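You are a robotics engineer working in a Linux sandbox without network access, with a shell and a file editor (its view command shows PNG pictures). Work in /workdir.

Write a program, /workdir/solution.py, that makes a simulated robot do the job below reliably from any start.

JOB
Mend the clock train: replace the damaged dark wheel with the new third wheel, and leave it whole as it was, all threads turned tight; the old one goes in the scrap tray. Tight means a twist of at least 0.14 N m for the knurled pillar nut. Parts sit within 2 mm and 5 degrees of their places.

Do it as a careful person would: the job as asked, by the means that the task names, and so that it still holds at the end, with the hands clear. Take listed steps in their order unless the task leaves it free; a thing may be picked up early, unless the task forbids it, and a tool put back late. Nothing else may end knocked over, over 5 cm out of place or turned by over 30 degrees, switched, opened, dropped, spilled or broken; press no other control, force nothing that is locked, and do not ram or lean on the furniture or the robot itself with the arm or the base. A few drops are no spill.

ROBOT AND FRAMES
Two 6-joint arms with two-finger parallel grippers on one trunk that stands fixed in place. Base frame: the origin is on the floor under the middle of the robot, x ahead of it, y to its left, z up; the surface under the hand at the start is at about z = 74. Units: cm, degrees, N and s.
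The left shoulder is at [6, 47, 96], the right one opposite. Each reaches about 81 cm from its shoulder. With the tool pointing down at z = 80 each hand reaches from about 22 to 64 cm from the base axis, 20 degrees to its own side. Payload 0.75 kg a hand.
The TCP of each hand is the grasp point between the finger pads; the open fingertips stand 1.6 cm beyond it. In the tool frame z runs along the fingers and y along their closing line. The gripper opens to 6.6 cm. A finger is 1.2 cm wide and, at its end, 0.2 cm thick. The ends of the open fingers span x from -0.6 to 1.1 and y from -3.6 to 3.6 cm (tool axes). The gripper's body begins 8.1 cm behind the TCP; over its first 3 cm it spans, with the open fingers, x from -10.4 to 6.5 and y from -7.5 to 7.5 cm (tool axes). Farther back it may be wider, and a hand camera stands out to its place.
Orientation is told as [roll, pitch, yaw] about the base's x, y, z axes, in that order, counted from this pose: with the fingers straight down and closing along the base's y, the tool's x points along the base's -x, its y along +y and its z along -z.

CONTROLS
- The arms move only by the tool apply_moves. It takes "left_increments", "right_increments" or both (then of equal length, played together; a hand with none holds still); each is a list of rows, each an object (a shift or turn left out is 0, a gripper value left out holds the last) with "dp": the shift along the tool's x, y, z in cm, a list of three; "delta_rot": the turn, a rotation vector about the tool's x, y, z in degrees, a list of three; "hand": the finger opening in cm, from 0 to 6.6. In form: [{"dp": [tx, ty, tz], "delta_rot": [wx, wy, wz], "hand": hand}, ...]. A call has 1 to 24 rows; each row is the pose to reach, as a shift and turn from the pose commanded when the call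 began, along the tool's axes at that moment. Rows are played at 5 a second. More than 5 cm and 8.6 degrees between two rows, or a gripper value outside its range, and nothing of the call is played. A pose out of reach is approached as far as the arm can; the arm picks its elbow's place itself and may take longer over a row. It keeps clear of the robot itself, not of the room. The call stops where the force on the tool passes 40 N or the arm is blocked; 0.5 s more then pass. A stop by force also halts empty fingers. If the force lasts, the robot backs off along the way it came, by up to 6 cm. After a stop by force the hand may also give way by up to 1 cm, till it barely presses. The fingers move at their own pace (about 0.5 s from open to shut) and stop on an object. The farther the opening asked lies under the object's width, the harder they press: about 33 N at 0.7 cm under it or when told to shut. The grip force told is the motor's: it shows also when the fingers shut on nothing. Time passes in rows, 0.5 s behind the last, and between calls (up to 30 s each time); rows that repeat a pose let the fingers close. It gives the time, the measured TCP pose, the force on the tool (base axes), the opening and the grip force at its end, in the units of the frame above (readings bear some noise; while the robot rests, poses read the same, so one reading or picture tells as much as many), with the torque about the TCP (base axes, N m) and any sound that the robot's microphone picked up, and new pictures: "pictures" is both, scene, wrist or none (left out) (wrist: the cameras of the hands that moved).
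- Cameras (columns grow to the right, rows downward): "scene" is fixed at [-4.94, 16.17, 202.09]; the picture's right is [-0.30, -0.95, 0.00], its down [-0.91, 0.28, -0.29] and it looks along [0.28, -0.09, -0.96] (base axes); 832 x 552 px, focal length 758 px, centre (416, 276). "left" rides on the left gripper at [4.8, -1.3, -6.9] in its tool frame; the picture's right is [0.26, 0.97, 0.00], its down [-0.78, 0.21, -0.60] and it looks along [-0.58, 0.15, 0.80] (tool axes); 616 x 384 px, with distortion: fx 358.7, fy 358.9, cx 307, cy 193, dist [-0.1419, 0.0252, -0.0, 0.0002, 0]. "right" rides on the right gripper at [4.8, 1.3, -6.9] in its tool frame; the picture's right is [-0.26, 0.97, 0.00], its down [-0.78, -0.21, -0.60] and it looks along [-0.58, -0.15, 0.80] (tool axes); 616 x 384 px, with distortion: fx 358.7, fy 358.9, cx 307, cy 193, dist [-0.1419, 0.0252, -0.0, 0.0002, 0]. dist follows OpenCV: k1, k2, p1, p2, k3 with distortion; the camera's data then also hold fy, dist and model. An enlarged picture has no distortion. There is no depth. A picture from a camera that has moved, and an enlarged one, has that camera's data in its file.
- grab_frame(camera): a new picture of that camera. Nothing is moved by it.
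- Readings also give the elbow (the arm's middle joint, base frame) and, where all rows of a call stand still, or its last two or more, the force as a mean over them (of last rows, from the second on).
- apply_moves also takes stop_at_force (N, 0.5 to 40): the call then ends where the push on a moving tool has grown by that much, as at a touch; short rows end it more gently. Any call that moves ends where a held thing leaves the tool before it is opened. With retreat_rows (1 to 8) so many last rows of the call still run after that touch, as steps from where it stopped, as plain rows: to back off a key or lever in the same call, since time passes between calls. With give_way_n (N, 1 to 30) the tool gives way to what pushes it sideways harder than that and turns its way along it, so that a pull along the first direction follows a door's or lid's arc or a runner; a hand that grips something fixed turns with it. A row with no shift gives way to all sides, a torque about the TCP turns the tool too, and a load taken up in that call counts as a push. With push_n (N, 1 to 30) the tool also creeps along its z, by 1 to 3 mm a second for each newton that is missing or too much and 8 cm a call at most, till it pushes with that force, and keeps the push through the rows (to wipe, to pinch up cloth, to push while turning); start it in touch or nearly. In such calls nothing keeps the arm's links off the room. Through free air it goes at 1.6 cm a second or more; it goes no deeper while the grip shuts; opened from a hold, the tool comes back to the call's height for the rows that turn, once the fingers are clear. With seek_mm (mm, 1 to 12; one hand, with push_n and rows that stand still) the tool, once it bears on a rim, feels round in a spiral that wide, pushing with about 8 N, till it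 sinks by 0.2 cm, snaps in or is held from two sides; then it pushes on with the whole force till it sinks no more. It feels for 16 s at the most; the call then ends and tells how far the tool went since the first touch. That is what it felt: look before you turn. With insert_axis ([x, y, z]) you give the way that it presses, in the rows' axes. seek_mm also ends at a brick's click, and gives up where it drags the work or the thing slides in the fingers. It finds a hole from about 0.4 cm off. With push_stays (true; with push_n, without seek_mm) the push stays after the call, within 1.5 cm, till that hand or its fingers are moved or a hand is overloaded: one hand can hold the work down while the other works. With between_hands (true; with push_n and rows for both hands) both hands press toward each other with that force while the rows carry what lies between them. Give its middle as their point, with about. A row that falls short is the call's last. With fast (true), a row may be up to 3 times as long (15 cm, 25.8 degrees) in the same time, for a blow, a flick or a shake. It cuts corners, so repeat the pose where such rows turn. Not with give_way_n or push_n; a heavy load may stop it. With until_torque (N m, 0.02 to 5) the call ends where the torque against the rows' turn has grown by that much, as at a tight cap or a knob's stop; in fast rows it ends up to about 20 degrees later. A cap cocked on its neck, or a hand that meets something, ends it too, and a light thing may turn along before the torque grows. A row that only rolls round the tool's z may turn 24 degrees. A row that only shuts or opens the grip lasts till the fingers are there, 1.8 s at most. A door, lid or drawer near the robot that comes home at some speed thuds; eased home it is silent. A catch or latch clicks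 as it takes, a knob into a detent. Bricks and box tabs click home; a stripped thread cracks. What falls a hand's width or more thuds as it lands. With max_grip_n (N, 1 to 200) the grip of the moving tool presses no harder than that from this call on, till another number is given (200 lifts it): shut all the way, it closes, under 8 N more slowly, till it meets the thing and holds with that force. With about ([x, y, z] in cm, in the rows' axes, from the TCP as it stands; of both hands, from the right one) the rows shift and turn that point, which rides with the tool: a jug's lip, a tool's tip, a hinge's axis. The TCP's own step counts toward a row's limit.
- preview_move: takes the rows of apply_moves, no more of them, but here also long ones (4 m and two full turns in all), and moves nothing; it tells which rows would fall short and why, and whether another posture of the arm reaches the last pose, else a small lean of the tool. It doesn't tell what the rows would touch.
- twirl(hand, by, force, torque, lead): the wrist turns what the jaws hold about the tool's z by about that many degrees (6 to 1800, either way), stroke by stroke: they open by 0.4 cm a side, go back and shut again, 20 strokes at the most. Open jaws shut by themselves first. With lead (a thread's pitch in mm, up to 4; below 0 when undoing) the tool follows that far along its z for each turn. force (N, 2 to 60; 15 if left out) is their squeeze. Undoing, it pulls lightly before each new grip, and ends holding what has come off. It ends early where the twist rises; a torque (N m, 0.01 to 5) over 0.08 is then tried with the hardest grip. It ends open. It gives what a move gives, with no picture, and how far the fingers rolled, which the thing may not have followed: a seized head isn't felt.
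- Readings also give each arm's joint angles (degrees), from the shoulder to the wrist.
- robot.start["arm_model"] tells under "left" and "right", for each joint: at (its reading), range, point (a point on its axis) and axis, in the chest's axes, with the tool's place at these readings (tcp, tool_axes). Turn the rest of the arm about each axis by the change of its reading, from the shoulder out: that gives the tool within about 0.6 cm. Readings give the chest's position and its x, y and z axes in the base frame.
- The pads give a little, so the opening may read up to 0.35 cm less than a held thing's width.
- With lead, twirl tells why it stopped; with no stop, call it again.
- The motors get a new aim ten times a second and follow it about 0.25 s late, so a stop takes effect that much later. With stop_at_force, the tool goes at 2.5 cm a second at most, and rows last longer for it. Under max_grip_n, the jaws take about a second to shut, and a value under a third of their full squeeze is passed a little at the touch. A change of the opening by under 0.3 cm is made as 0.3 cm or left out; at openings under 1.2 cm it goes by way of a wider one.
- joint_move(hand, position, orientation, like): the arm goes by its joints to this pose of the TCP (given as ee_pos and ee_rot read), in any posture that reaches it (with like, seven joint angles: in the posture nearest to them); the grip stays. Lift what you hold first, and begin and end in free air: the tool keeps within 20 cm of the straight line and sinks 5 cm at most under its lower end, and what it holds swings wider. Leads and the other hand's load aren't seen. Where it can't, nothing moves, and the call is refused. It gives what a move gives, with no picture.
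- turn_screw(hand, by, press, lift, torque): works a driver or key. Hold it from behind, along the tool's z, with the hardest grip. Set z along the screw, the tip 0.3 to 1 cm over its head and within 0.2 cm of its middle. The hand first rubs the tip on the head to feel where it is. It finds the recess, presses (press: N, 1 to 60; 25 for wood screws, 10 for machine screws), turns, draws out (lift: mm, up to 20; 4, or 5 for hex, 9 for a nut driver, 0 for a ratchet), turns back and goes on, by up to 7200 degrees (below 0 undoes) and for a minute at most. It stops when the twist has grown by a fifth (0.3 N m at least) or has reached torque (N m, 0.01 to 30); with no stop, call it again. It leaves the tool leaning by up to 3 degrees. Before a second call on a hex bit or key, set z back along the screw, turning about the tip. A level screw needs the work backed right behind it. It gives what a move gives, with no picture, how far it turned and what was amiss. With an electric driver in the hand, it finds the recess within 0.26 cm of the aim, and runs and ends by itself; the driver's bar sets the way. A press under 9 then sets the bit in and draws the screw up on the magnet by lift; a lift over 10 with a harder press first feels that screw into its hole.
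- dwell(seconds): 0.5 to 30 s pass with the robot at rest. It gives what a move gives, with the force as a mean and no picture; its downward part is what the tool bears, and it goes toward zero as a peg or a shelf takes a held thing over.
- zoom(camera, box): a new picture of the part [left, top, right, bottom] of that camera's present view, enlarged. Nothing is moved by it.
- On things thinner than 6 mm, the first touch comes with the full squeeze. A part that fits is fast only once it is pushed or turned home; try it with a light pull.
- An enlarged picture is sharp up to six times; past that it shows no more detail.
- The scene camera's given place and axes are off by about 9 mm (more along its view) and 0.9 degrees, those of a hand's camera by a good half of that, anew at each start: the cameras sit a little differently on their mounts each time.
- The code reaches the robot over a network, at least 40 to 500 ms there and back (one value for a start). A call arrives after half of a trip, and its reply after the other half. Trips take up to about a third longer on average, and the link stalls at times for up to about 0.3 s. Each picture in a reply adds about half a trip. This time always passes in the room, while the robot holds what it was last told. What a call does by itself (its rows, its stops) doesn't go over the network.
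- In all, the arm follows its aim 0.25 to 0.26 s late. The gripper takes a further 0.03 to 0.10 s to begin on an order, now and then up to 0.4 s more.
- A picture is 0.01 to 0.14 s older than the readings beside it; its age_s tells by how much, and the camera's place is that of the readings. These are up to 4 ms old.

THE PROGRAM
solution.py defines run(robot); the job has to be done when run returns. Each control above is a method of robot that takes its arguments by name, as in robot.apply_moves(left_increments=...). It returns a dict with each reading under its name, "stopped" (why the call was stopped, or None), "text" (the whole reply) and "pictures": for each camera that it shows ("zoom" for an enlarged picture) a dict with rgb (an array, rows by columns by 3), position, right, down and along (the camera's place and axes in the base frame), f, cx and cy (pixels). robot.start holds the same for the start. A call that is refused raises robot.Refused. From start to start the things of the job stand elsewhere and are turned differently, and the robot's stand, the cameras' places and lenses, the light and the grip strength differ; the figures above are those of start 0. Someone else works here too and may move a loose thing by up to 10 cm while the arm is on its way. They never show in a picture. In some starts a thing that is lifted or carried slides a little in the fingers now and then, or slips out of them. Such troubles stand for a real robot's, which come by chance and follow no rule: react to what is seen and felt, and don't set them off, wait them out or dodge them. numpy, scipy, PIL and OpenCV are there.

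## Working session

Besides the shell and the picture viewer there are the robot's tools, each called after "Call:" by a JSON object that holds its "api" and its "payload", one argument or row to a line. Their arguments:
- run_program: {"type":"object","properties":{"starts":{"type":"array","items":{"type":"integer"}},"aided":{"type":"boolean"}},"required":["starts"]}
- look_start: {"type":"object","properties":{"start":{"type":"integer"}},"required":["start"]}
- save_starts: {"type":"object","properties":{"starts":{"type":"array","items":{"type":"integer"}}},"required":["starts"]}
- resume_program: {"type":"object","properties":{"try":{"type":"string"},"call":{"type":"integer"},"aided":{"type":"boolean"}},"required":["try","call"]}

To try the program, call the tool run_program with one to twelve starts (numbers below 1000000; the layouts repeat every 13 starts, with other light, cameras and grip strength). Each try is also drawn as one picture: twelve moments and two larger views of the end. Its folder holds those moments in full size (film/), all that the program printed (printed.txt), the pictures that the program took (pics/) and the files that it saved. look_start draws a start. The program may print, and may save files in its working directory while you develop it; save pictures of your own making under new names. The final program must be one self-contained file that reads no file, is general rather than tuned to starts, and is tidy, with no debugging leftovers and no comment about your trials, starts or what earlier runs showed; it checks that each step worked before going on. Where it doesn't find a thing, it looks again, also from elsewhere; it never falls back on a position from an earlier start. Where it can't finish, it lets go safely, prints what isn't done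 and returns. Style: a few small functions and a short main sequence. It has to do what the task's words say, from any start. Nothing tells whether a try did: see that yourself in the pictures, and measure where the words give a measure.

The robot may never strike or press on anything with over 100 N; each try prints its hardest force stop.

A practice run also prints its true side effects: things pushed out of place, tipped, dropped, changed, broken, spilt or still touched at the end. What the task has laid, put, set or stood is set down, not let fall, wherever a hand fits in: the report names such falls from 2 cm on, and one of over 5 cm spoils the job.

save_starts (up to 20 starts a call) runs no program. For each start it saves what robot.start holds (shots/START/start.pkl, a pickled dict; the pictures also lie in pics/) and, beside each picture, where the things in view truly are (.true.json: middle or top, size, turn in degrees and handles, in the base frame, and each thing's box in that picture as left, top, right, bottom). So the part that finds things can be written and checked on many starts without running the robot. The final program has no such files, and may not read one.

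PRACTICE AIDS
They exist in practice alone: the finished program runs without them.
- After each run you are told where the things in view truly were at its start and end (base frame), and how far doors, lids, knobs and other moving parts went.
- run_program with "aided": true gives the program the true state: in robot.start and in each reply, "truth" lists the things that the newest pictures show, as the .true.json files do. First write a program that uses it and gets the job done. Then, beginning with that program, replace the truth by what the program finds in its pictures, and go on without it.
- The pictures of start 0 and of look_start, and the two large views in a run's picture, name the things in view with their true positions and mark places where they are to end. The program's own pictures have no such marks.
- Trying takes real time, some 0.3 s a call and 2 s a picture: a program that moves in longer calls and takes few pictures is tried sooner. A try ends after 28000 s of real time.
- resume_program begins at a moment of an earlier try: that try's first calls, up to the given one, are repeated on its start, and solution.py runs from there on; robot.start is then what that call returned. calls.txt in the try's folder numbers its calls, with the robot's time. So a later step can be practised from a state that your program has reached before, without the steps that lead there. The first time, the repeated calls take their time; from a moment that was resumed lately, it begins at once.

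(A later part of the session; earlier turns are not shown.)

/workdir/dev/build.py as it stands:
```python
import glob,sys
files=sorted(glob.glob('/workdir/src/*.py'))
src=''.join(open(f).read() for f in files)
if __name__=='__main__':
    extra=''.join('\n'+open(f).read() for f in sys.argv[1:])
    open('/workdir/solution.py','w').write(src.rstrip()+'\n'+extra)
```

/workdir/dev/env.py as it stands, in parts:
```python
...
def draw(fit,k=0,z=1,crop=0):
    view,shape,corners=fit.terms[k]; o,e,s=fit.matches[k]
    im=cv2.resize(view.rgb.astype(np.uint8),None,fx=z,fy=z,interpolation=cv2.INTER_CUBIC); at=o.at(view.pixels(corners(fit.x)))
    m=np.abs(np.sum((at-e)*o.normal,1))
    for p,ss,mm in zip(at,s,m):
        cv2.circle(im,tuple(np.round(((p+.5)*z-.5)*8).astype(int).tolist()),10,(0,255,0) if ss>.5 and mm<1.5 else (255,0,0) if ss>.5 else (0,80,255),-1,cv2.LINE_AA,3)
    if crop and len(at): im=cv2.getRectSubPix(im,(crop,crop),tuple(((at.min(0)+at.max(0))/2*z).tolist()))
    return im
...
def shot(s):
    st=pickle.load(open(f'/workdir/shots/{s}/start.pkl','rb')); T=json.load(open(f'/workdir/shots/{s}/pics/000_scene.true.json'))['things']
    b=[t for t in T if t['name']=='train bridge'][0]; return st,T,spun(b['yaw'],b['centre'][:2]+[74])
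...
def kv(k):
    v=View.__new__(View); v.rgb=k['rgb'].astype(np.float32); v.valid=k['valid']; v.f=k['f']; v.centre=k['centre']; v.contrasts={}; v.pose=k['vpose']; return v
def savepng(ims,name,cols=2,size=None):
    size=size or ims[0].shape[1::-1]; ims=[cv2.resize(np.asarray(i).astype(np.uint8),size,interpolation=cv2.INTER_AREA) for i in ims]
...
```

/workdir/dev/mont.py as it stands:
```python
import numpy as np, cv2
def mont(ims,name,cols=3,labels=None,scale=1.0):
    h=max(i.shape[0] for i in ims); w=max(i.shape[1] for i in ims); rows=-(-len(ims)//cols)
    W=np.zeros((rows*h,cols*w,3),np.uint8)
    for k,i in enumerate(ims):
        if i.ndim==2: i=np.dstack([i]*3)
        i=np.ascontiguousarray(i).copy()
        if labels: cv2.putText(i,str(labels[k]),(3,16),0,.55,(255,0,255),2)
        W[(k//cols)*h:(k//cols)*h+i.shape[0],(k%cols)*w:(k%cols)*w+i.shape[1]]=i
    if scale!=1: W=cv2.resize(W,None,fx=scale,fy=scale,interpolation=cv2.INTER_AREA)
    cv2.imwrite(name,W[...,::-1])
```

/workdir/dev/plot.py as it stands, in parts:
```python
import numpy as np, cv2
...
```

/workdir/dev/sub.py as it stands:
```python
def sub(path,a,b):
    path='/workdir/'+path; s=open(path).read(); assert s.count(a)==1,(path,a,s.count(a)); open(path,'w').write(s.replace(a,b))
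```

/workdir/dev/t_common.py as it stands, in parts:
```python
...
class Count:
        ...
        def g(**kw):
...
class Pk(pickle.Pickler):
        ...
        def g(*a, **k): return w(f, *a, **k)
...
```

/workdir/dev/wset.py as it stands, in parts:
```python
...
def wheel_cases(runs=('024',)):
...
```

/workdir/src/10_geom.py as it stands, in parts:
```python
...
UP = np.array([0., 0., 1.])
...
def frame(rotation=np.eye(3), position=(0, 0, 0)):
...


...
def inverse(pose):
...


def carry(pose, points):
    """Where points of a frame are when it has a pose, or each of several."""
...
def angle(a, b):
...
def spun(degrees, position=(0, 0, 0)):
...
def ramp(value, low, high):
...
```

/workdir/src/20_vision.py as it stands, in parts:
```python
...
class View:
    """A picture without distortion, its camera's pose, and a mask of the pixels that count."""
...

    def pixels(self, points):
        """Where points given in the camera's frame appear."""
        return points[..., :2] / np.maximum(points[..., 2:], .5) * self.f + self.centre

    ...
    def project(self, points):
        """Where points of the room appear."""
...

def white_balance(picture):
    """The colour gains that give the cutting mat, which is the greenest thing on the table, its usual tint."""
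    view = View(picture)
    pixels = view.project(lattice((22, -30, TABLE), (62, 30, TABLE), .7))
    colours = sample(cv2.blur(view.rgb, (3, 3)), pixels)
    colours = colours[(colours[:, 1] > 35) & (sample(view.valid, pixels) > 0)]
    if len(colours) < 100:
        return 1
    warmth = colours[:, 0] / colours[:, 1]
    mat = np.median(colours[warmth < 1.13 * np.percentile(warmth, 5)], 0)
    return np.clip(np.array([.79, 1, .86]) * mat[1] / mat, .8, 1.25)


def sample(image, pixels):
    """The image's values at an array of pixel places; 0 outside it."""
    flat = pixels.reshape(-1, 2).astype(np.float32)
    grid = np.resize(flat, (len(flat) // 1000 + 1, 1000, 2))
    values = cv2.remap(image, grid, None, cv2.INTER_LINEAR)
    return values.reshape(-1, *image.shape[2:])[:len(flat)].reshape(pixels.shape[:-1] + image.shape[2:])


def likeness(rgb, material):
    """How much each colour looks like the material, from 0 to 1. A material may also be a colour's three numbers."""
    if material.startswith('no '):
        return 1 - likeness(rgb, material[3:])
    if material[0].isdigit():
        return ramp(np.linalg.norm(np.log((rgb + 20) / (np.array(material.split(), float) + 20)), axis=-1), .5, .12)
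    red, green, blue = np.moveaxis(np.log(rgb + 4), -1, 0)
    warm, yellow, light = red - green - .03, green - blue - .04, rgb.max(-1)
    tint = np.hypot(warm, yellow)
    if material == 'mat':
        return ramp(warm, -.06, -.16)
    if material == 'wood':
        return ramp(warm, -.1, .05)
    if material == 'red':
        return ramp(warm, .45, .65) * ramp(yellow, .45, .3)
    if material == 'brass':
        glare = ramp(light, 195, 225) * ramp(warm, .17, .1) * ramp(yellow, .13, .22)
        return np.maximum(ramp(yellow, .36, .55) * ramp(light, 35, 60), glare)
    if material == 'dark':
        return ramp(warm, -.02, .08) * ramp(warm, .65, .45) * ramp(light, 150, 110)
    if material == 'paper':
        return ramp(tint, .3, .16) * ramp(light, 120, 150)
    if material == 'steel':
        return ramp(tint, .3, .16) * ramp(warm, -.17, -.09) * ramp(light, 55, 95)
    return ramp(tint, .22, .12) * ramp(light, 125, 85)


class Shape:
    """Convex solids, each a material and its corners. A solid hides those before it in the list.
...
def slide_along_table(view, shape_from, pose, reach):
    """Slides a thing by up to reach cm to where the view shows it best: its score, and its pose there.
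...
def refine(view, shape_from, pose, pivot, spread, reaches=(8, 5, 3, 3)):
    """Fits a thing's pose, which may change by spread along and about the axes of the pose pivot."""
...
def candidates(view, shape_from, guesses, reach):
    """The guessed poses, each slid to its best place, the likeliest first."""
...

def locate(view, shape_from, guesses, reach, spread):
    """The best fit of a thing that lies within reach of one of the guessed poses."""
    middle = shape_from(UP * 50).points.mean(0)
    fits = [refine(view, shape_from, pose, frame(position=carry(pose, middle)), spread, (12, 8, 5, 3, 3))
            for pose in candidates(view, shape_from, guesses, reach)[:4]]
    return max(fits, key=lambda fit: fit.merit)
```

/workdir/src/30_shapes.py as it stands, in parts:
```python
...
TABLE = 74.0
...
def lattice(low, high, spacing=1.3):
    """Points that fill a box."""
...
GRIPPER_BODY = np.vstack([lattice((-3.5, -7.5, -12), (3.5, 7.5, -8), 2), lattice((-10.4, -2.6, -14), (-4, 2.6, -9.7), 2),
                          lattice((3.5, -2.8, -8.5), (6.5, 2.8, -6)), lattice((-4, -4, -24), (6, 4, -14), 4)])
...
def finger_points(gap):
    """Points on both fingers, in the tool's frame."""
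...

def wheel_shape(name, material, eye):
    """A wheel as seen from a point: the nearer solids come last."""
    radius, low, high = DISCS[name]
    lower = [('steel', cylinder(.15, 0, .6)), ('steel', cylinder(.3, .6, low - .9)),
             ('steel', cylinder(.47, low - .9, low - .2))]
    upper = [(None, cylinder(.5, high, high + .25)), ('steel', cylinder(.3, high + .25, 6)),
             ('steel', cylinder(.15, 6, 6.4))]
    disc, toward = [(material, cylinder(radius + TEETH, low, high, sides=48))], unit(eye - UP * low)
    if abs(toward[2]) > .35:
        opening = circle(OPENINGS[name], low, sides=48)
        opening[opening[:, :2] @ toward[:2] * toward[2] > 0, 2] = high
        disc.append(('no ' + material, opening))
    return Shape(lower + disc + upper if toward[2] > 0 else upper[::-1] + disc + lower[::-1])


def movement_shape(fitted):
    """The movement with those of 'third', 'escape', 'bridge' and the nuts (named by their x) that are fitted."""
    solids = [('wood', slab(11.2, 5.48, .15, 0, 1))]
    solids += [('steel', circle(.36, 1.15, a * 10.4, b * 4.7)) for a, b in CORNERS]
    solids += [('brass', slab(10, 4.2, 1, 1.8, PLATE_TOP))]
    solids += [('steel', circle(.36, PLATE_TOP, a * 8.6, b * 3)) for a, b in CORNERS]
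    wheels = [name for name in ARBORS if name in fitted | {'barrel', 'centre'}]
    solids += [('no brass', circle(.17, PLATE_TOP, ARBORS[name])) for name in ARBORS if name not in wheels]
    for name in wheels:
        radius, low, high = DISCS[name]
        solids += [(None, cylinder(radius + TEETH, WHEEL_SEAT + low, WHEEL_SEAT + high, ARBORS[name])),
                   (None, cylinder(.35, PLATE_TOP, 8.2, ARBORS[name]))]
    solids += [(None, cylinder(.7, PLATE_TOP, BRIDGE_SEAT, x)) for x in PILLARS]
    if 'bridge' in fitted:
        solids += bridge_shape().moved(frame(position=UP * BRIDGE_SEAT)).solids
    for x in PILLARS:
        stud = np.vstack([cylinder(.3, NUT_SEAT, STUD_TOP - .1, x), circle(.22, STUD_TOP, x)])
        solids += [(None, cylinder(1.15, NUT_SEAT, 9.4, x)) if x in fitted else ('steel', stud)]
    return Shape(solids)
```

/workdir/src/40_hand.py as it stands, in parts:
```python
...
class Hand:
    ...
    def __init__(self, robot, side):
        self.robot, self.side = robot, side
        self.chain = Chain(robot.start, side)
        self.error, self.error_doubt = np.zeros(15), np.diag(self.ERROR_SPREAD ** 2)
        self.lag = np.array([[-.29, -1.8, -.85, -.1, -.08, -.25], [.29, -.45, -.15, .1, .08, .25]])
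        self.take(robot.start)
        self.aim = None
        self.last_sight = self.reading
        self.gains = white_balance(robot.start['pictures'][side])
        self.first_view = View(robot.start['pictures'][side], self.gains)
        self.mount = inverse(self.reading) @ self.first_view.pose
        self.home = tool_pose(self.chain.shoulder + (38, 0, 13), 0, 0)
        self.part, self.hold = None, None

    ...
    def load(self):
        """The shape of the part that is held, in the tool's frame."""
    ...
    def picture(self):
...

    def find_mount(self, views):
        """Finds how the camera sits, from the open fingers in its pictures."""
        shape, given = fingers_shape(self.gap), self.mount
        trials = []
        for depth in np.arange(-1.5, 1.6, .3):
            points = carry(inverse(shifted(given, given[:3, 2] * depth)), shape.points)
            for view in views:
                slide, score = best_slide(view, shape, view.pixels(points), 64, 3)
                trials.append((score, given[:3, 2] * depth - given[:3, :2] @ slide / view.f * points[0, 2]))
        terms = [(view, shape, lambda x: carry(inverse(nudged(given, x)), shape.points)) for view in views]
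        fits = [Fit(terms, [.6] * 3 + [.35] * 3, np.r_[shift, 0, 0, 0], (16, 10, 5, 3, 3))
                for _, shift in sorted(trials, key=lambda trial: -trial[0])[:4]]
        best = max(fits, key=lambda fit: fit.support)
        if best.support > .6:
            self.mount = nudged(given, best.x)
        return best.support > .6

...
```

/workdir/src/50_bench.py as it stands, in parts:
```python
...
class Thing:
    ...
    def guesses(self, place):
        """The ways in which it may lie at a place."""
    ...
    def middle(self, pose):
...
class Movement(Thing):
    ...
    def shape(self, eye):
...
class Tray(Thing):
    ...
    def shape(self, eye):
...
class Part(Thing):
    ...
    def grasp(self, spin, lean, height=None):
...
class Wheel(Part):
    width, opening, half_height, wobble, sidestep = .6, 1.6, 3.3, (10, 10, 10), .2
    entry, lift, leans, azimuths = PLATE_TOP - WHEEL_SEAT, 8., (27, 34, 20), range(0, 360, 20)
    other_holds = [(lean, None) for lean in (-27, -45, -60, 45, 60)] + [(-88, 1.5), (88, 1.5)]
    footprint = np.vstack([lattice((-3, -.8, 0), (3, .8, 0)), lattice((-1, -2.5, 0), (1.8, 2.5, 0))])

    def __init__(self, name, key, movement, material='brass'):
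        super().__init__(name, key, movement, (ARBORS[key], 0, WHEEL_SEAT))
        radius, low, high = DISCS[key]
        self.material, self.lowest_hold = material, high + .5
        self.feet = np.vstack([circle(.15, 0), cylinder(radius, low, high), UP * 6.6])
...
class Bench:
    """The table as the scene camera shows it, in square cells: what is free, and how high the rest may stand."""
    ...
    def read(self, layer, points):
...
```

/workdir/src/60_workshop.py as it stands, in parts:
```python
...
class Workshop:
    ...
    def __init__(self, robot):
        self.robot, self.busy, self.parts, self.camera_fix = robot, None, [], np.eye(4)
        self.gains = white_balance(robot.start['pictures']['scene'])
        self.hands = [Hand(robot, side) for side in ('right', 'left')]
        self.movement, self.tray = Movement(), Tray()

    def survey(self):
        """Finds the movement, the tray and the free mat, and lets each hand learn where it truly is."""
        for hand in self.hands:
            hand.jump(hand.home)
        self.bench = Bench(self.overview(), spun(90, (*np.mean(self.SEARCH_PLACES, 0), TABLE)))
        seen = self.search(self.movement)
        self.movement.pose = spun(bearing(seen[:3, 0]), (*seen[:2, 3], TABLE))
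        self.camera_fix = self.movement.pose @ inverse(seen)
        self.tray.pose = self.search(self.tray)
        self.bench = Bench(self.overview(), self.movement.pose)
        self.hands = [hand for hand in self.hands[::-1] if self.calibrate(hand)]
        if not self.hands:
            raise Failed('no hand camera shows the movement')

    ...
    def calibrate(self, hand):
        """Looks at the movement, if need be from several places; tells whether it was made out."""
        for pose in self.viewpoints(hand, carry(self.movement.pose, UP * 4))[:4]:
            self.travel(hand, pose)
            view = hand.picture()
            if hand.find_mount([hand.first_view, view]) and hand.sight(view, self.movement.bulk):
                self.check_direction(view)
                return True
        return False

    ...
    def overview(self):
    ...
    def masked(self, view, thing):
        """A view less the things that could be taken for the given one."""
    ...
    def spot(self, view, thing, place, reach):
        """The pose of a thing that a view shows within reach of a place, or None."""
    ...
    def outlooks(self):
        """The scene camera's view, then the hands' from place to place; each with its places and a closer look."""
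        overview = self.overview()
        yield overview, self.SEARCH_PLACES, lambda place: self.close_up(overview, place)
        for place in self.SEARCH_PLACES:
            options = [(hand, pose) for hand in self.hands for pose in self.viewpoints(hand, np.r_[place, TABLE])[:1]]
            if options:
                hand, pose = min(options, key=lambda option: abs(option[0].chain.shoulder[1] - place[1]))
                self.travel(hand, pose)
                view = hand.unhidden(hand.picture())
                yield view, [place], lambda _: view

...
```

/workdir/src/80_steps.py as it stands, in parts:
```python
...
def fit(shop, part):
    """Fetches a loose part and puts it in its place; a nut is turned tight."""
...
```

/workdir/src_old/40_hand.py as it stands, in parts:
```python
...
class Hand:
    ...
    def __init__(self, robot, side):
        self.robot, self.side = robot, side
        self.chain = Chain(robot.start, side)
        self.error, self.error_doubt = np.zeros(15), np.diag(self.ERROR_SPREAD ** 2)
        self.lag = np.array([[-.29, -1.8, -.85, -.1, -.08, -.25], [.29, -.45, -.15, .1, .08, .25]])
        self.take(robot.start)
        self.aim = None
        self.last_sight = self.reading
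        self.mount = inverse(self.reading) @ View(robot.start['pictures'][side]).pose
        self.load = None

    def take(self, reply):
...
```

View /tmp/a.png

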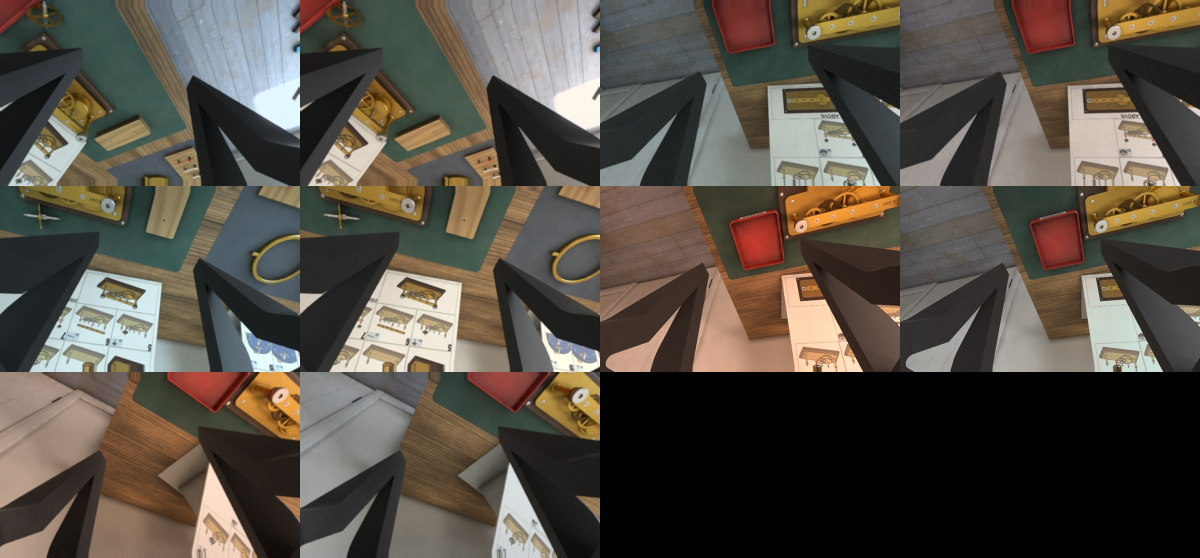

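```bash
cd /workdir && cat > /tmp/e.py <<'EOF'
exec(open('dev/sub.py').read())
s=open('src/20_vision.py').read(); a=s.index('def white_balance'); b=s.index('def sample('); open('src/20_vision.py','w').write(s[:a]+s[b:])
sub('src/20_vision.py','''    def pixels(self, points):''','''    def balance(self):
        """Gives the cutting mat, the greenest thing on the table, its usual tint; tells the colour gains for that."""
        pixels = self.project(lattice((22, -30, TABLE), (62, 30, TABLE), .7))
        colours = sample(cv2.blur(self.rgb, (3, 3)), pixels)[sample(self.valid, pixels) > 0] + 1
        warmth = colours[:, 0] / colours[:, 1] + (colours[:, 1] < 35)
        mat = np.median(colours[warmth < 1.13 * np.percentile(warmth, 5)], 0)
        gains = np.clip(np.array([.79, 1, .86]) * mat[1] / mat, .75, 1.25)
        self.rgb *= gains
        return gains

    def pixels(self, points):''')
sub('src/40_hand.py','''        self.gains = white_balance(robot.start['pictures'][side])
        self.first_view = View(robot.start['pictures'][side], self.gains)
        self.mount = inverse(self.reading) @ self.first_view.pose
''','''        self.mount = inverse(self.reading) @ View(robot.start['pictures'][side]).pose
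        self.gains = np.ones(3)
''')
sub('src/40_hand.py','''    def find_mount(self, views):
        """Finds how the camera sits, from the open fingers in its pictures."""
''','''    def find_mount(self, latest):
        """Finds how the camera sits, from the open fingers in its first and its latest picture."""
        views = [View(self.robot.start['pictures'][self.side], self.gains), latest]
''')
sub('src/60_workshop.py',"        self.gains = white_balance(robot.start['pictures']['scene'])\n","")
sub('src/60_workshop.py',"self.robot, self.busy, self.parts, self.camera_fix = robot, None, [], np.eye(4)\n","self.robot, self.busy, self.parts = robot, None, []\n        self.camera_fix, self.gains = np.eye(4), np.ones(3)\n")
sub('src/60_workshop.py','''        self.bench = Bench(self.overview(), spun(90''','''        view = self.overview()
        self.gains = view.balance()
        self.bench = Bench(view, spun(90''')
sub('src/60_workshop.py','''            if hand.find_mount([hand.first_view, view]) and''','''            hand.gains = hand.gains * view.balance()
            if hand.find_mount(view) and''')
EOF
python3 /tmp/e.py
cat >> dev/wset.py <<'EOF'
GAINS={}
def gains_of(k):
    d='/workdir/runs/'+k['file'].split('/')[0]
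    if d not in GAINS:
        st,_,_=shot(13); p=dict(st['pictures']['scene']); p['rgb']=cv2.imread(sorted(glob.glob(d+'/pics/*scene.png'))[1])[...,::-1]; g={'S':View(p).balance()}
        for f in sorted(glob.glob(d+'/k00*_look.pkl'))[:2]:
            q=pickle.load(open(f,'rb')); g[q['side']]=kv(q).balance()
        GAINS[d]=g
    if not k['hand']: return GAINS[d]['S']
    n=int(k['file'].split('/k')[1][:3]); side=None
    for f in sorted(glob.glob(d+'/k*_look.pkl')):
        if int(f.split('/k')[-1][:3])<n: last=f
    return GAINS[d][pickle.load(open(last,'rb'))['side']]
def respot(k,reach=None):
    w=k['w']; part=[p for p in w.parts if p.name==k['name']][0]; fresh=Wheel(part.name,part.key,w.movement,part.material)
    v=kv(k); v.rgb*=gains_of(k); w.others=lambda t=None:[Shape(s) for s in k['others']]
    FITS=[]; 
    return fresh,v,w.spot(v,fresh,k['place'],reach or (4 if k['hand'] else 3))
EOF
cat > dev/wtest.py <<'EOF'
exec(open('/workdir/dev/env.py').read()); exec(open('/workdir/dev/wset.py').read())
L0=locate
def locate(*a,**k):
    global LAST; LAST=L0(*a,**k); return LAST
C=wheel_cases(); t=time.time(); good=bad=miss=fp=0; F=[]
for k in C:
    c=None if k['t'] is None else carry(k['W'],k['t']['centre']); d=99 if c is None else np.linalg.norm((c-k['place'])[:2])
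    part,v,pose=respot(k); f=LAST; m=part.middle(f.pose if pose is None else pose); tilt=angle(f.pose[:3,2],UP)
    ok=pose is not None and c is not None and np.linalg.norm((m-c)[:2])<.6 and abs(tilt-k['t']['tilt'])<8
    tag='ok' if ok else 'WRONG' if pose is not None else 'miss' if d<3 else 'none'
    F.append((tag,f.support,f.count))
    if tag in('WRONG','miss') or ok and f.support<.6 or tag=='none' and f.support>.4: print(tag,k['file'][9:-9],k['name'][:3],'H' if k['hand'] else 'S','d %.1f'%d,'err',None if c is None else m-c,'tilt %.0f'%tilt,k['t'] and k['t']['tilt'],'sup %.2f n %d'%(f.support,f.count))
for tag in ('ok','WRONG','miss','none'):
    a=np.array([f[1:] for f in F if f[0]==tag]); print(tag,len(a),*(np.percentile(a,[0,10,50,100],axis=0).T if len(a) else ''))
print('%.0f s'%(time.time()-t))
EOF
python3 dev/wtest.py
```

```text
miss 13/k025 esc S d 0.4 err [-0.28 -0.71  0.77] tilt 125 71 sup 0.32 n 40
miss 14/k035 esc H d 0.3 err [ 0.18 -1.84 -0.11] tilt 75 71 sup 0.36 n 58
miss 15/k026 esc S d 0.1 err [0.52 0.69 1.19] tilt 58 71 sup 0.46 n 58
WRONG 15/k028 esc S d 4.2 err [1.86 1.05 0.55] tilt 61 71 sup 0.52 n 57
miss 15/k042 esc H d 2.1 err [-0.18 -0.07  0.46] tilt 58 71 sup 0.42 n 71
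miss 15/k044 esc S d 1.3 err [0.55 0.7  1.17] tilt 57 71 sup 0.42 n 54
miss 15/k050 esc H d 0.4 err [ 0.2  -0.03  0.01] tilt 69 71 sup 0.72 n 18
miss 16/k039 esc H d 0.1 err [-0.21  0.46  0.16] tilt 65 70 sup 0.45 n 84
ok 16/k042 esc H d 0.1 err [-0.12  0.21  0.27] tilt 66 70 sup 0.53 n 83
ok 16/k044 esc H d 0.2 err [-0.13  0.22  0.28] tilt 66 70 sup 0.51 n 97
ok 16/k047 esc H d 0.1 err [-0.1   0.19  0.27] tilt 66 70 sup 0.56 n 89
miss 20/k026 esc S d 0.2 err [-0.28  0.85  1.15] tilt 48 71 sup 0.41 n 54
miss 20/k027 esc S d 2.0 err [0.07 2.06 0.  ] tilt 73 71 sup 0.46 n 53
miss 20/k049 esc S d 2.0 err [ 0.07  2.06 -0.  ] tilt 73 71 sup 0.45 n 52
miss 20/k056 esc H d 0.1 err [ 0.35  0.19 -0.03] tilt 71 71 sup 0.81 n 35
none 20/k057 esc H d 3.1 err [-0.15 -0.61  0.82] tilt 121 71 sup 0.51 n 28
miss 20/k058 esc H d 1.9 err [-0.18 -0.1  -0.14] tilt 73 71 sup 0.65 n 48
none 20/k059 esc H d 4.8 err [-0.17 -0.13 -0.14] tilt 73 71 sup 0.63 n 45
none 20/k064 esc H d 40.8 err [48.12 -3.87  0.07] tilt 72 71 sup 0.42 n 27
none 20/k065 esc H d 45.5 err [47.09 -0.64  1.84] tilt 31 71 sup 0.46 n 24
none 20/k066 esc H d 59.5 err [37.71 45.58  0.73] tilt 125 71 sup 0.72 n 28
none 20/k067 esc H d 58.0 err [37.59 45.6   0.81] tilt 125 71 sup 0.72 n 28
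miss 21/k036 esc S d 0.5 err [-0.38  0.05  0.71] tilt 124 71 sup 0.35 n 46
WRONG 21/k037 esc S d 0.4 err [-0.41  0.04  0.81] tilt 126 71 sup 0.65 n 88
miss 21/k053 esc H d 0.4 err [ 2.85 -0.86  0.74] tilt 128 71 sup 0.22 n 23
WRONG 21/k054 esc S d 0.4 err [-0.4   0.03  0.81] tilt 126 71 sup 0.64 n 85
miss 21/k056 esc H d 0.4 err [-0.21 -0.37  0.11] tilt 72 71 sup 0.73 n 22
WRONG 21/k057 esc S d 0.4 err [-0.4   0.03  0.81] tilt 125 71 sup 0.63 n 83
miss 21/k059 esc H d 0.4 err [ 2.84 -0.91  0.75] tilt 128 71 sup 0.23 n 24
WRONG 21/k060 esc S d 0.4 err [-0.41  0.04  0.81] tilt 125 71 sup 0.62 n 82
miss 21/k062 esc H d 0.4 err [-0.04 -0.14 -0.06] tilt 72 71 sup 0.68 n 19
WRONG 21/k063 esc S d 0.4 err [-0.4   0.04  0.81] tilt 126 71 sup 0.61 n 82
miss 21/k065 esc H d 0.4 err [-0.07 -0.4  -0.01] tilt 70 71 sup 0.70 n 17
WRONG 21/k066 esc S d 0.4 err [-0.4   0.04  0.81] tilt 126 71 sup 0.64 n 86
ok 78 [0.51 0.65 0.78 0.88] [ 60.21  89.11 119.92 175.71]
WRONG 7 [0.52 0.58 0.63 0.65] [57.78 72.31 83.11 88.06]
miss 18 [0.22 0.29 0.45 0.81] [17.45 18.7  47.4  84.82]
none 43 [0.11 0.16 0.24 0.72] [11.   14.57 24.27 45.68]
52 s
```

```bash
cd /workdir && cat > /tmp/e.py <<'EOF'
exec(open('dev/sub.py').read())
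sub('src/20_vision.py','''    return ramp(tint, .22, .12)''','''    if material == 'arbor':
        return ramp(warm, -.19, -.09) * ramp(warm, .6, .4) * ramp(yellow, .26, .14) * ramp(light, 40, 60)
    return ramp(tint, .22, .12)''')
s=open('src/30_shapes.py').read(); a=s.index('def wheel_shape'); b=s.index('def movement_shape'); open('src/30_shapes.py','w').write(s[:a]+s[a:b].replace("'steel'","'arbor'")+s[b:])
EOF
python3 /tmp/e.py; python3 dev/wtest.py | grep -v "21/\|^none 2"
```

```text
ok 13/k026 dam S d 0.0 err [ 0.02 -0.01  0.12] tilt 60 60 sup 0.56 n 71
miss 14/k035 esc H d 0.3 err [ 0.19 -1.84 -0.13] tilt 75 71 sup 0.35 n 56
WRONG 15/k026 esc S d 0.1 err [0.14 0.39 0.8 ] tilt 120 71 sup 0.66 n 89
miss 15/k042 esc H d 2.1 err [-0.29 -0.07  0.73] tilt 59 71 sup 0.47 n 80
miss 15/k044 esc S d 1.3 err [0.59 0.74 1.2 ] tilt 55 71 sup 0.47 n 60
miss 15/k050 esc H d 0.4 err [-1.33 -1.12  0.84] tilt 129 71 sup 0.49 n 19
none 15/k059 esc H d 41.5 err [37.19 -5.49  1.2 ] tilt 47 71 sup 0.47 n 23
ok 16/k039 esc H d 0.1 err [-0.19  0.32  0.36] tilt 64 70 sup 0.52 n 99
ok 16/k044 esc H d 0.2 err [-0.13  0.21  0.28] tilt 66 70 sup 0.56 n 106
miss 20/k026 esc S d 0.2 err [-0.29  0.86  1.18] tilt 46 71 sup 0.40 n 52
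miss 20/k027 esc S d 2.0 err [-0.29 -0.15  0.74] tilt 126 71 sup 0.43 n 60
miss 20/k049 esc S d 2.0 err [0.07 2.07 0.01] tilt 73 71 sup 0.45 n 51
miss 20/k056 esc H d 0.1 err [0.3  0.15 0.06] tilt 71 71 sup 0.79 n 33
miss 20/k058 esc H d 1.9 err [-0.16 -0.14 -0.16] tilt 73 71 sup 0.64 n 47
WRONG 22/k028 esc S d 0.1 err [-0.06  0.43  0.75] tilt 111 71 sup 0.70 n 95
ok 79 [0.52 0.65 0.78 0.89] [ 59.61  90.67 121.   175.18]
WRONG 8 [0.61 0.62 0.63 0.7 ] [81.38 81.88 84.16 95.94]
miss 15 [0.33 0.34 0.41 0.79] [19.   34.5  46.37 80.  ]
none 44 [0.12 0.17 0.24 0.74] [ 9.54 15.99 24.58 46.99]
52 s
```

```bash
cd /workdir && cat > /tmp/a.py <<'EOF'
exec(open('/workdir/dev/env.py').read()); exec(open('/workdir/dev/wset.py').read())
C={k['file'][9:-9]:k for k in wheel_cases()}; ims=[]
for n in '13/k025 15/k026 20/k026 22/k028 14/k035 15/k042'.split():
    k=C[n]; part,v,_=respot(k); v=k['w'].masked(v,part); c=carry(k['W'],k['t']['centre'])
    G=part.guesses(k['place']); S=[slide_along_table(v,part.shape,g,4) for g in G]; order=np.argsort([-s[0] for s in S]); out=[]
    mid=part.shape(UP*50).points.mean(0); best=None
    for r,i in enumerate(order[:40]):
        p=S[i][1]; f=refine(v,part.shape,p,frame(position=carry(p,mid)),[.8,.8,.6,10,10,10],(12,8,5,3,3))
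        ok=np.linalg.norm((part.middle(f.pose)-c)[:2])<.5 and abs(angle(f.pose[:3,2],UP)-71)<6
        if r<8 or ok: out.append('%s%d:r%d %.2f>%.0f'%('*'*int(ok),r,i//18,S[i][0],f.merit))
        if ok and (best is None or f.merit>best.merit): best=f
    print(n,*out,sep=' | ')
    if best: ims.append(cv2.resize(draw(best,z=2,crop=400 if not k['hand'] else 480),(400,400)))
savepng(ims,'a',cols=3)
EOF
python3 /tmp/a.py
```

```text
13/k025 | 0:r1 0.29>13 | 1:r1 0.24>3 | *2:r0 0.23>71 | 3:r2 0.23>8 | 4:r3 0.23>10 | 5:r2 0.22>6 | *6:r0 0.22>69 | 7:r2 0.22>5 | *32:r0 0.13>23
15/k026 | 0:r3 0.30>29 | 1:r0 0.27>8 | 2:r0 0.26>11 | 3:r2 0.25>7 | 4:r1 0.24>59 | 5:r2 0.24>14 | 6:r2 0.23>4 | 7:r3 0.23>10 | *8:r0 0.23>69 | *11:r0 0.22>75
20/k026 | 0:r0 0.33>19 | 1:r3 0.31>21 | 2:r2 0.24>15 | 3:r2 0.24>10 | 4:r2 0.24>11 | 5:r1 0.23>19 | 6:r2 0.23>5 | *7:r0 0.21>74 | *10:r0 0.19>77
22/k028 | 0:r0 0.33>24 | 1:r3 0.28>17 | 2:r2 0.26>10 | 3:r1 0.26>67 | *4:r0 0.25>70 | *5:r0 0.23>71 | 6:r2 0.23>11 | 7:r2 0.22>6 | *33:r0 0.13>31
14/k035 | 0:r0 0.39>20 | 1:r2 0.26>5 | 2:r3 0.25>13 | 3:r1 0.24>9 | *4:r0 0.24>69 | 5:r3 0.23>13 | 6:r2 0.23>8 | 7:r3 0.23>19 | *11:r0 0.19>80
15/k042 | 0:r3 0.37>38 | 1:r1 0.31>13 | 2:r0 0.28>14 | 3:r2 0.27>9 | 4:r0 0.25>11 | 5:r1 0.25>7 | *6:r0 0.24>77 | *7:r0 0.24>64 | *21:r3 0.15>39
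```

View /tmp/a.png

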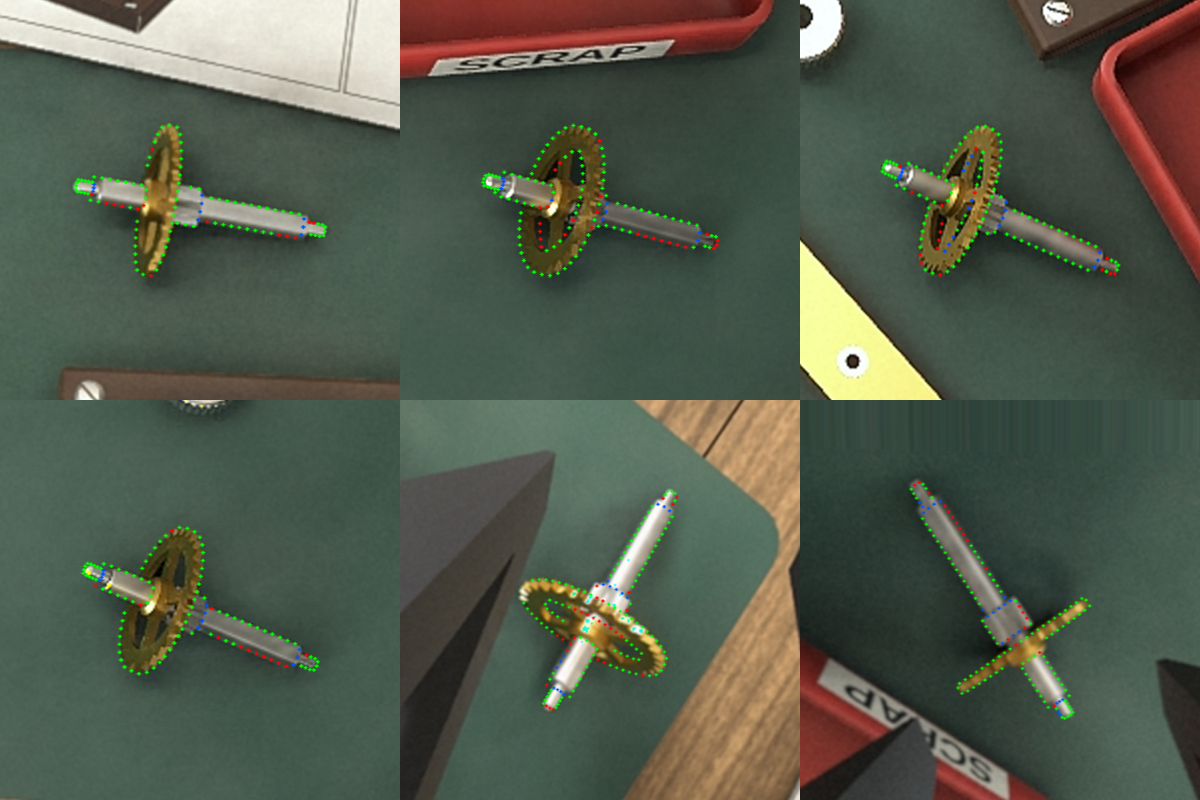

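```bash
cd /workdir && cat > /tmp/e.py <<'EOF'
exec(open('dev/sub.py').read())
sub('src/20_vision.py','''def locate(view, shape_from, guesses, reach, spread):
    """The best fit of a thing that lies within reach of one of the guessed poses."""
    middle = shape_from(UP * 50).points.mean(0)
    fits = [refine(view, shape_from, pose, frame(position=carry(pose, middle)), spread, (12, 8, 5, 3, 3))
            for pose in candidates(view, shape_from, guesses, reach)[:4]]
    return max(fits, key=lambda fit: fit.merit)''','''def locate(view, shape_from, guesses, reach, spread):
    """The best fit of a thing that lies within reach of one of the guessed poses; the first has the usual tilt."""
    middle, usual = shape_from(UP * 50).points.mean(0), angle(guesses[0][:3, 2], UP)
    fits = [refine(view, shape_from, pose, frame(position=carry(pose, middle)), spread, (12, 8, 5, 3, 3))
            for pose in candidates(view, shape_from, guesses, reach)[:max(4, len(guesses) // 15)]]
    return max(fits, key=lambda fit: fit.merit * (1 if abs(angle(fit.pose[:3, 2], UP) - usual) < 10 else .75))''')
sub('src/50_bench.py',"(27, 34, 20), range(0, 360, 20)","(27, 34, 20), range(0, 360, 10)")
EOF
python3 /tmp/e.py; python3 dev/wtest.py | grep -v "^none 2"
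```

```text
ok 13/k026 dam S d 0.0 err [ 0.02 -0.    0.12] tilt 61 60 sup 0.53 n 87
none 15/k028 esc S d 4.2 err [ 1.88  0.79 -0.16] tilt 61 71 sup 0.49 n 53
WRONG 15/k043 esc S d 4.1 err [1.86 1.04 0.55] tilt 61 71 sup 0.51 n 57
miss 15/k050 esc H d 0.4 err [ 0.21 -0.02 -0.01] tilt 68 71 sup 0.80 n 20
none 15/k059 esc H d 41.5 err [37.19 -5.49  1.2 ] tilt 47 71 sup 0.47 n 23
ok 16/k039 esc H d 0.1 err [-0.19  0.32  0.36] tilt 64 70 sup 0.52 n 99
ok 16/k044 esc H d 0.2 err [-0.13  0.21  0.28] tilt 66 70 sup 0.56 n 106
miss 20/k056 esc H d 0.1 err [0.3  0.15 0.06] tilt 71 71 sup 0.79 n 33
miss 20/k058 esc H d 1.9 err [-0.16 -0.14 -0.16] tilt 73 71 sup 0.64 n 47
miss 21/k036 esc S d 0.5 err [-0.17 -0.03 -0.09] tilt 74 71 sup 0.38 n 50
miss 21/k053 esc H d 0.4 err [ 2.33 -1.64  0.68] tilt 128 71 sup 0.40 n 42
miss 21/k056 esc H d 0.4 err [-0.25 -0.17  0.1 ] tilt 72 71 sup 0.74 n 25
miss 21/k059 esc H d 0.4 err [ 3.16 -0.77  0.73] tilt 124 71 sup 0.35 n 39
miss 21/k062 esc H d 0.4 err [ 2.69 -1.25  0.72] tilt 129 71 sup 0.39 n 47
miss 21/k065 esc H d 0.4 err [ 2.57 -1.27  0.79] tilt 129 71 sup 0.36 n 45
ok 93 [0.52 0.66 0.76 0.89] [ 59.61  90.99 112.56 175.18]
WRONG 1 [0.51 0.51 0.51 0.51] [57.93 57.93 57.93 57.93]
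miss 9 [0.35 0.36 0.4  0.8 ] [20.   24.   42.83 50.  ]
none 43 [0.13 0.16 0.25 0.81] [10.   15.62 25.91 53.99]
92 s
```

```bash
cd /workdir && awk '/== take_out escape/,/== scrap/' runs/024_start16/log.txt | cut -c1-190; awk '/== fit escape/,0' runs/024_start16/log.txt | cut -c1-170 | head -24;  awk '/== fit new/,0' runs/024_start23/log.txt | cut -c1-190 | head -24
```

```text
== take_out escape wheel t 332.4 12:39
  sight k16 r t 335.6 True [-0.04  0.04 -0.06  0.01  0.17 -0.19] sup 0.99 n 140 sd [0.11 0.11 0.05]
  settle True [-0.04 -0.01 -0.04] [-0.21  0.28  0.2 ] dt 0.0
  sight k17 r t 344.4 True [-0.02  0.01  0.05 -0.02 -0.04  0.11] sup 0.95 n 101 sd [0.12 0.12 0.08]
  gauge False [0. 0. 0. 0. 0. 0.] at [2.65 0.   6.16] sup 0.30 n 40 tilt 0.5 err(tool) [-0.04  0.1   0.02] tilt 1
  sight k18 r t 349.4 False [-0.02  0.03  0.03  0.16  0.04  0.11] sup 0.00 n 0 sd [0.16 0.17 0.16]
  gauge True [ 0.07  0.03  0.   -0.7   3.29  0.57] at [2.72 0.03 6.17] sup 0.64 n 82 tilt 73.7 err(tool) [0.11 0.1  0.08] tilt 70
CHECKPOINT take_out3 call 163 t 356.4
== scrap damaged wheel t 356.4 12:40
== fit escape wheel t 453.2 12:45
  sight k38 r t 459.0 False [ 0.06 -0.1  -0.   -0.17 -0.04  0.08] sup 0.00 n 0 sd [0.15 0.19 0.16]
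  spot k39 escape wheel False [ 22.05 -11.84  75.37] az 101 tilt 65 sup 0.45 n 86 cpu 0.3
  spot k40 escape wheel True [ 22.18 -12.2   75.06] az 101 tilt 74 sup 0.74 n 99 cpu 0.3
  sight k41 r t 472.9 False [ 0. -0. -0. -0. -0.  0.] sup 0.00 n 0 sd [0.15 0.19 0.16]
  spot k42 escape wheel True [ 22.11 -11.94  75.27] az 101 tilt 66 sup 0.54 n 85 cpu 0.4
  sight k43 r t 476.6 False [ 0. -0. -0. -0. -0.  0.] sup 0.00 n 0 sd [0.16 0.2  0.16]
  spot k44 escape wheel False [ 22.12 -11.93  75.33] az 102 tilt 66 sup 0.50 n 95 cpu 0.4
  spot k45 escape wheel True [ 22.18 -12.2   75.07] az 101 tilt 74 sup 0.74 n 100 cpu 0.3
  sight k46 r t 490.6 False [ 0. -0. -0. -0. -0.  0.] sup 0.00 n 0 sd [0.15 0.19 0.16]
  spot k47 escape wheel True [ 22.12 -11.99  75.31] az 101 tilt 66 sup 0.53 n 85 cpu 0.4
  sight k48 r t 494.5 False [ 0. -0. -0. -0. -0.  0.] sup 0.00 n 0 sd [0.16 0.19 0.16]
  spot k49 escape wheel True [ 22.22 -12.08  75.32] az 101 tilt 72 sup 0.73 n 88 cpu 0.4
Stopped: the escape wheel could not be picked up. Not done: fit the escape wheel, fit the train bridge, fit the second pillar nut, fit the first pillar nut.
== fit new wheel t 380.2 12:41
  sight k29 r t 389.8 True [-0.01 -0.01 -0.02 -0.03  0.09  0.13] sup 0.83 n 36 sd [0.12 0.06 0.08]
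  spot k30 new wheel True [51.94  1.36 76.07] az 45 tilt 56 sup 0.63 n 131 cpu 0.4
  settle True [ 0.01 -0.01  0.06] [-0.39 -0.43  0.37] dt 0.9
  sight k31 r t 398.4 True [ 0.    0.    0.01 -0.04  0.    0.07] sup 0.86 n 38 sd [0.11 0.06 0.07]
  gauge True [-0.04  0.02 -0.12  0.03  8.04  0.27] at [1.8  0.02 1.03] sup 0.56 n 14 tilt 64.3 err(tool) [-0.03  0.08 -0.16] tilt 58
Stopped: there is no place to lay the new wheel. Not done: fit the new wheel, fit the escape wheel, fit the train bridge, fit the second pillar nut, fit the first pillar nut.
   >> stopped in row 5 (right hand): the held thing left the tool
   stay [-0.   -0.1   0.01] dt 0.9 F [-1.  -0.6 -1.4]
```

```bash
cd /workdir && cat > /tmp/a.py <<'EOF'
exec(open('/workdir/dev/env.py').read())
m=Movement(); m.pose=np.eye(4)
for key in ('escape','third'):
    w=Wheel('w',key,m)
    for lean,h in [(l,None) for l in (20,27,34,41)]+list(w.other_holds):
        o=[]
        for half in (0,180):
            P=w.rests[0]@w.grasp(half,lean,h); o.append('tool tilt %3.0f body %5.1f fingers %5.2f'%(angle(P[:3,2],-UP),carry(P,GRIPPER_BODY)[:,2].min(),carry(P,finger_points(1.6))[:,2].min()))
        print(key,lean,h,*o,sep=' | ')
EOF
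python3 /tmp/a.py; awk '/== fit escape/,0' runs/024_start14/log.txt | grep -v "sight\|settle" | cut -c1-170 | head -24; tail -5 runs/024_start24/log.txt | cut -c1-200
```

```text
escape | 20 | None | tool tilt  50 body   0.9 fingers  1.47 | tool tilt  90 body  -4.5 fingers -0.15
escape | 27 | None | tool tilt  43 body   2.8 fingers  1.53 | tool tilt  97 body  -7.1 fingers -1.16
escape | 34 | None | tool tilt  36 body   4.7 fingers  1.59 | tool tilt 104 body -10.0 fingers -2.13
escape | 41 | None | tool tilt  29 body   6.5 fingers  1.62 | tool tilt 111 body -12.7 fingers -3.00
escape | -27 | None | tool tilt  97 body -10.7 fingers -1.76 | tool tilt  43 body   3.1 fingers  1.53
escape | -45 | None | tool tilt 115 body -14.3 fingers -4.00 | tool tilt  25 body   6.0 fingers  1.63
escape | -60 | None | tool tilt 130 body -17.7 fingers -5.36 | tool tilt  10 body   8.1 fingers  1.64
escape | 45 | None | tool tilt  25 body   7.5 fingers  1.63 | tool tilt 115 body -14.2 fingers -3.46
escape | 60 | None | tool tilt  10 body   9.8 fingers  1.64 | tool tilt 130 body -18.8 fingers -4.90
escape | -88 | 1.5 | tool tilt 158 body -24.2 fingers -7.80 | tool tilt  18 body   7.7 fingers -0.03
escape | 88 | 1.5 | tool tilt  18 body   5.5 fingers -0.03 | tool tilt 158 body -24.8 fingers -7.58
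third | 20 | None | tool tilt  40 body   4.3 fingers  2.05 | tool tilt  80 body  -2.4 fingers  1.58
third | 27 | None | tool tilt  33 body   6.2 fingers  2.12 | tool tilt  87 body  -3.4 fingers  0.83
third | 34 | None | tool tilt  26 body   8.0 fingers  2.20 | tool tilt  94 body  -4.9 fingers -0.07
third | 41 | None | tool tilt  19 body   9.7 fingers  2.24 | tool tilt 101 body  -7.9 fingers -1.02
third | -27 | None | tool tilt  87 body  -7.6 fingers  0.23 | tool tilt  33 body   5.4 fingers  2.12
third | -45 | None | tool tilt 105 body -11.7 fingers -2.12 | tool tilt  15 body   8.2 fingers  2.26
third | -60 | None | tool tilt 120 body -14.3 fingers -3.78 | tool tilt   0 body   9.9 fingers  2.30
third | 45 | None | tool tilt  15 body  10.6 fingers  2.26 | tool tilt 105 body  -9.5 fingers -1.54
third | 60 | None | tool tilt   0 body   9.9 fingers  2.30 | tool tilt 120 body -15.0 fingers -3.26
third | -88 | 1.5 | tool tilt 148 body -22.6 fingers -7.29 | tool tilt  28 body   5.3 fingers  0.18
third | 88 | 1.5 | tool tilt  28 body   4.1 fingers  0.18 | tool tilt 148 body -23.4 fingers -6.96
== fit escape wheel t 355.6 12:39
  spot k35 escape wheel False [49.69 25.64 75.06] az 98 tilt 75 sup 0.35 n 54 cpu 0.4
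  spot k36 escape wheel True [49.77 27.55 75.01] az -90 tilt 74 sup 0.77 n 106 cpu 0.5
  spot k38 escape wheel True [49.52 27.41 75.07] az -91 tilt 74 sup 0.79 n 100 cpu 0.4
  gauge True [ 0.06 -0.09  0.08  0.49  0.07 -0.83] at [ 5.06 -0.09  4.19] sup 0.75 n 99 tilt 74.1 err(tool) [0.05 0.1  0.09] tilt 71
  gauge True [-0.04  0.04  0.08 -0.19 -0.59  0.18] at [ 5.02 -0.04  4.27] sup 0.90 n 119 tilt 69.4 err(tool) [ 0.22 -0.05 -0.01] tilt 67
  spot k42 escape wheel True [49.86  9.19 75.02] az 73 tilt 73 sup 0.77 n 117 cpu 0.4
  spot k44 escape wheel True [49.95  9.03 75.1 ] az 72 tilt 71 sup 0.66 n 106 cpu 0.4
  gauge True [-0.09  0.01 -0.06 -0.01  0.34  0.02] at [-4.56  0.01  4.1 ] sup 0.97 n 28 tilt 70.5 err(tool) [-0.06 -0.07  0.18] tilt 71
  gauge True [-0.02  0.02 -0.06 -0.06 -0.7  -0.09] at [-4.58  0.03  4.04] sup 0.96 n 24 tilt 71.0 err(tool) [-0.14 -0.11  0.19] tilt 71
  spot k48 escape wheel True [49.39 16.88 75.22] az 94 tilt 73 sup 0.82 n 132 cpu 0.4
  spot k50 escape wheel True [49.45 16.79 75.05] az 92 tilt 72 sup 0.65 n 103 cpu 0.4
  gauge True [-0.01  0.02  0.1  -0.07  1.82 -0.09] at [-4.53  0.02  4.24] sup 0.97 n 28 tilt 70.1 err(tool) [-0.16 -0.1   0.23] tilt 71
  gauge True [-0.    0.01 -0.02 -0.01 -0.29  0.  ] at [-4.54  0.03  4.22] sup 0.97 n 29 tilt 70.5 err(tool) [-0.13 -0.08 -0.03] tilt 71
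  spot k54 escape wheel True [47.9   6.42 75.12] az 95 tilt 73 sup 0.80 n 127 cpu 0.4
  spot k56 escape wheel True [47.89  6.39 75.11] az 95 tilt 73 sup 0.70 n 111 cpu 0.4
Stopped: the escape wheel could not be picked up. Not done: fit the escape wheel, fit the train bridge, fit the second pillar nut, fit the first pillar nut.
  sight k13 l t 249.0 True [ 0.01 -0.01 -0.   -0.01 -0.02 -0.03] sup 0.82 n 133 sd [0.06 0.1  0.03]
  gauge True [ 0.02 -0.    0.03 -0.2   4.43 -0.54] at [ 0.3  -0.    1.26] sup 1.00 n 67 tilt 4.8 err(tool) [ 0.01 -0.02 -0.08] tilt 5
Stopped: there is no place to lay the train bridge. Not done: take out the train bridge, take out the escape wheel, scrap the damaged wheel, fit the new wheel, fit the escape wheel, fit the train brid
  sight k14 l t 254.1 True [-0.11  0.07  0.07 -0.06 -0.03  0.  ] sup 0.74 n 94 sd [0.09 0.1  0.13]
  gauge True [ 0.    0.   -0.    0.   -0.03 -0.05] at [0.3  0.   1.26] sup 1.00 n 67 tilt 0.4 err(tool) [-0.03  0.04 -0.  ] tilt 0
```

```bash
cd /workdir && for d in runs/024_start*; do echo -n "${d: -2}: "; awk '/== fit (new|escape)/{p=1; printf "%s ", $3} /== fit train/{p=0} p&&/gauge/{g=$0} p&&/PECK/{match(g,/at \[[^]]*\]/); a=substr(g,RSTART+3,RLENGTH-3); match($0,/rise [-0-9.]*/); r=substr($0,RSTART,RLENGTH); match($0,/err.*/); printf "%s %s %s; ", a, r, substr($0,RSTART+10)}' $d/log.txt | tr -s ' '; echo; done
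```

```text
13: new [2.34 0.04 5.47] rise 0.74 [ 0.03 -0.07 0.14] tilt 1; [2.34 0.04 5.47] rise -0.01 [ 0.06 -0. 0.11] tilt 1; escape [ 3.06 -0.08 6.11] rise 0.04 [0.05 0.05 0.02] tilt 1; 
14: new [2.29 0.04 5.46] rise 0.27 [0.1 0.07 0.25] tilt 1; escape 
15: new [2.35 0.03 5.4 ] rise 0.20 [0.17 0.03 0.13] tilt 2; escape 
16: new [2.04 0.02 5.82] rise 0.81 [ 0.1 -0.01 0.18] tilt 1; [2.04 0.02 5.82] rise -0.01 [ 0.06 -0.06 0.2 ] tilt 1; escape 
18: 
19: new [2.35 0.03 5.54] rise 0.16 [0.14 0.02 0.11] tilt 1; escape [ 3.05 -0.06 6.04] rise 0.02 [ 0.15 0.07 -0.08] tilt 3; 
20: new [2.31 0.03 5.39] rise 0.21 [ 0.09 -0.01 0.19] tilt 1; escape 
21: new [2.69 0.04 5.44] rise 0.17 [0.02 0.02 0.19] tilt 1; escape 
22: new [2.99 0.02 5.3 ] rise 0.17 [0.07 0.02 0.16] tilt 1; escape [2.39 0.05 6.62] rise 0.03 [ 0.08 0.06 -0.01] tilt 1; 
23: new 
24: 
25: new [2.23 0.04 5.47] rise 0.80 [-0.02 0.04 0.23] tilt 1; [2.23 0.04 5.47] rise 0.02 [0.07 0.03 0.22] tilt 1; escape [ 3. -0.08 5.99] rise 0.15 [0.25 0.05 0. ] tilt 1; 
```

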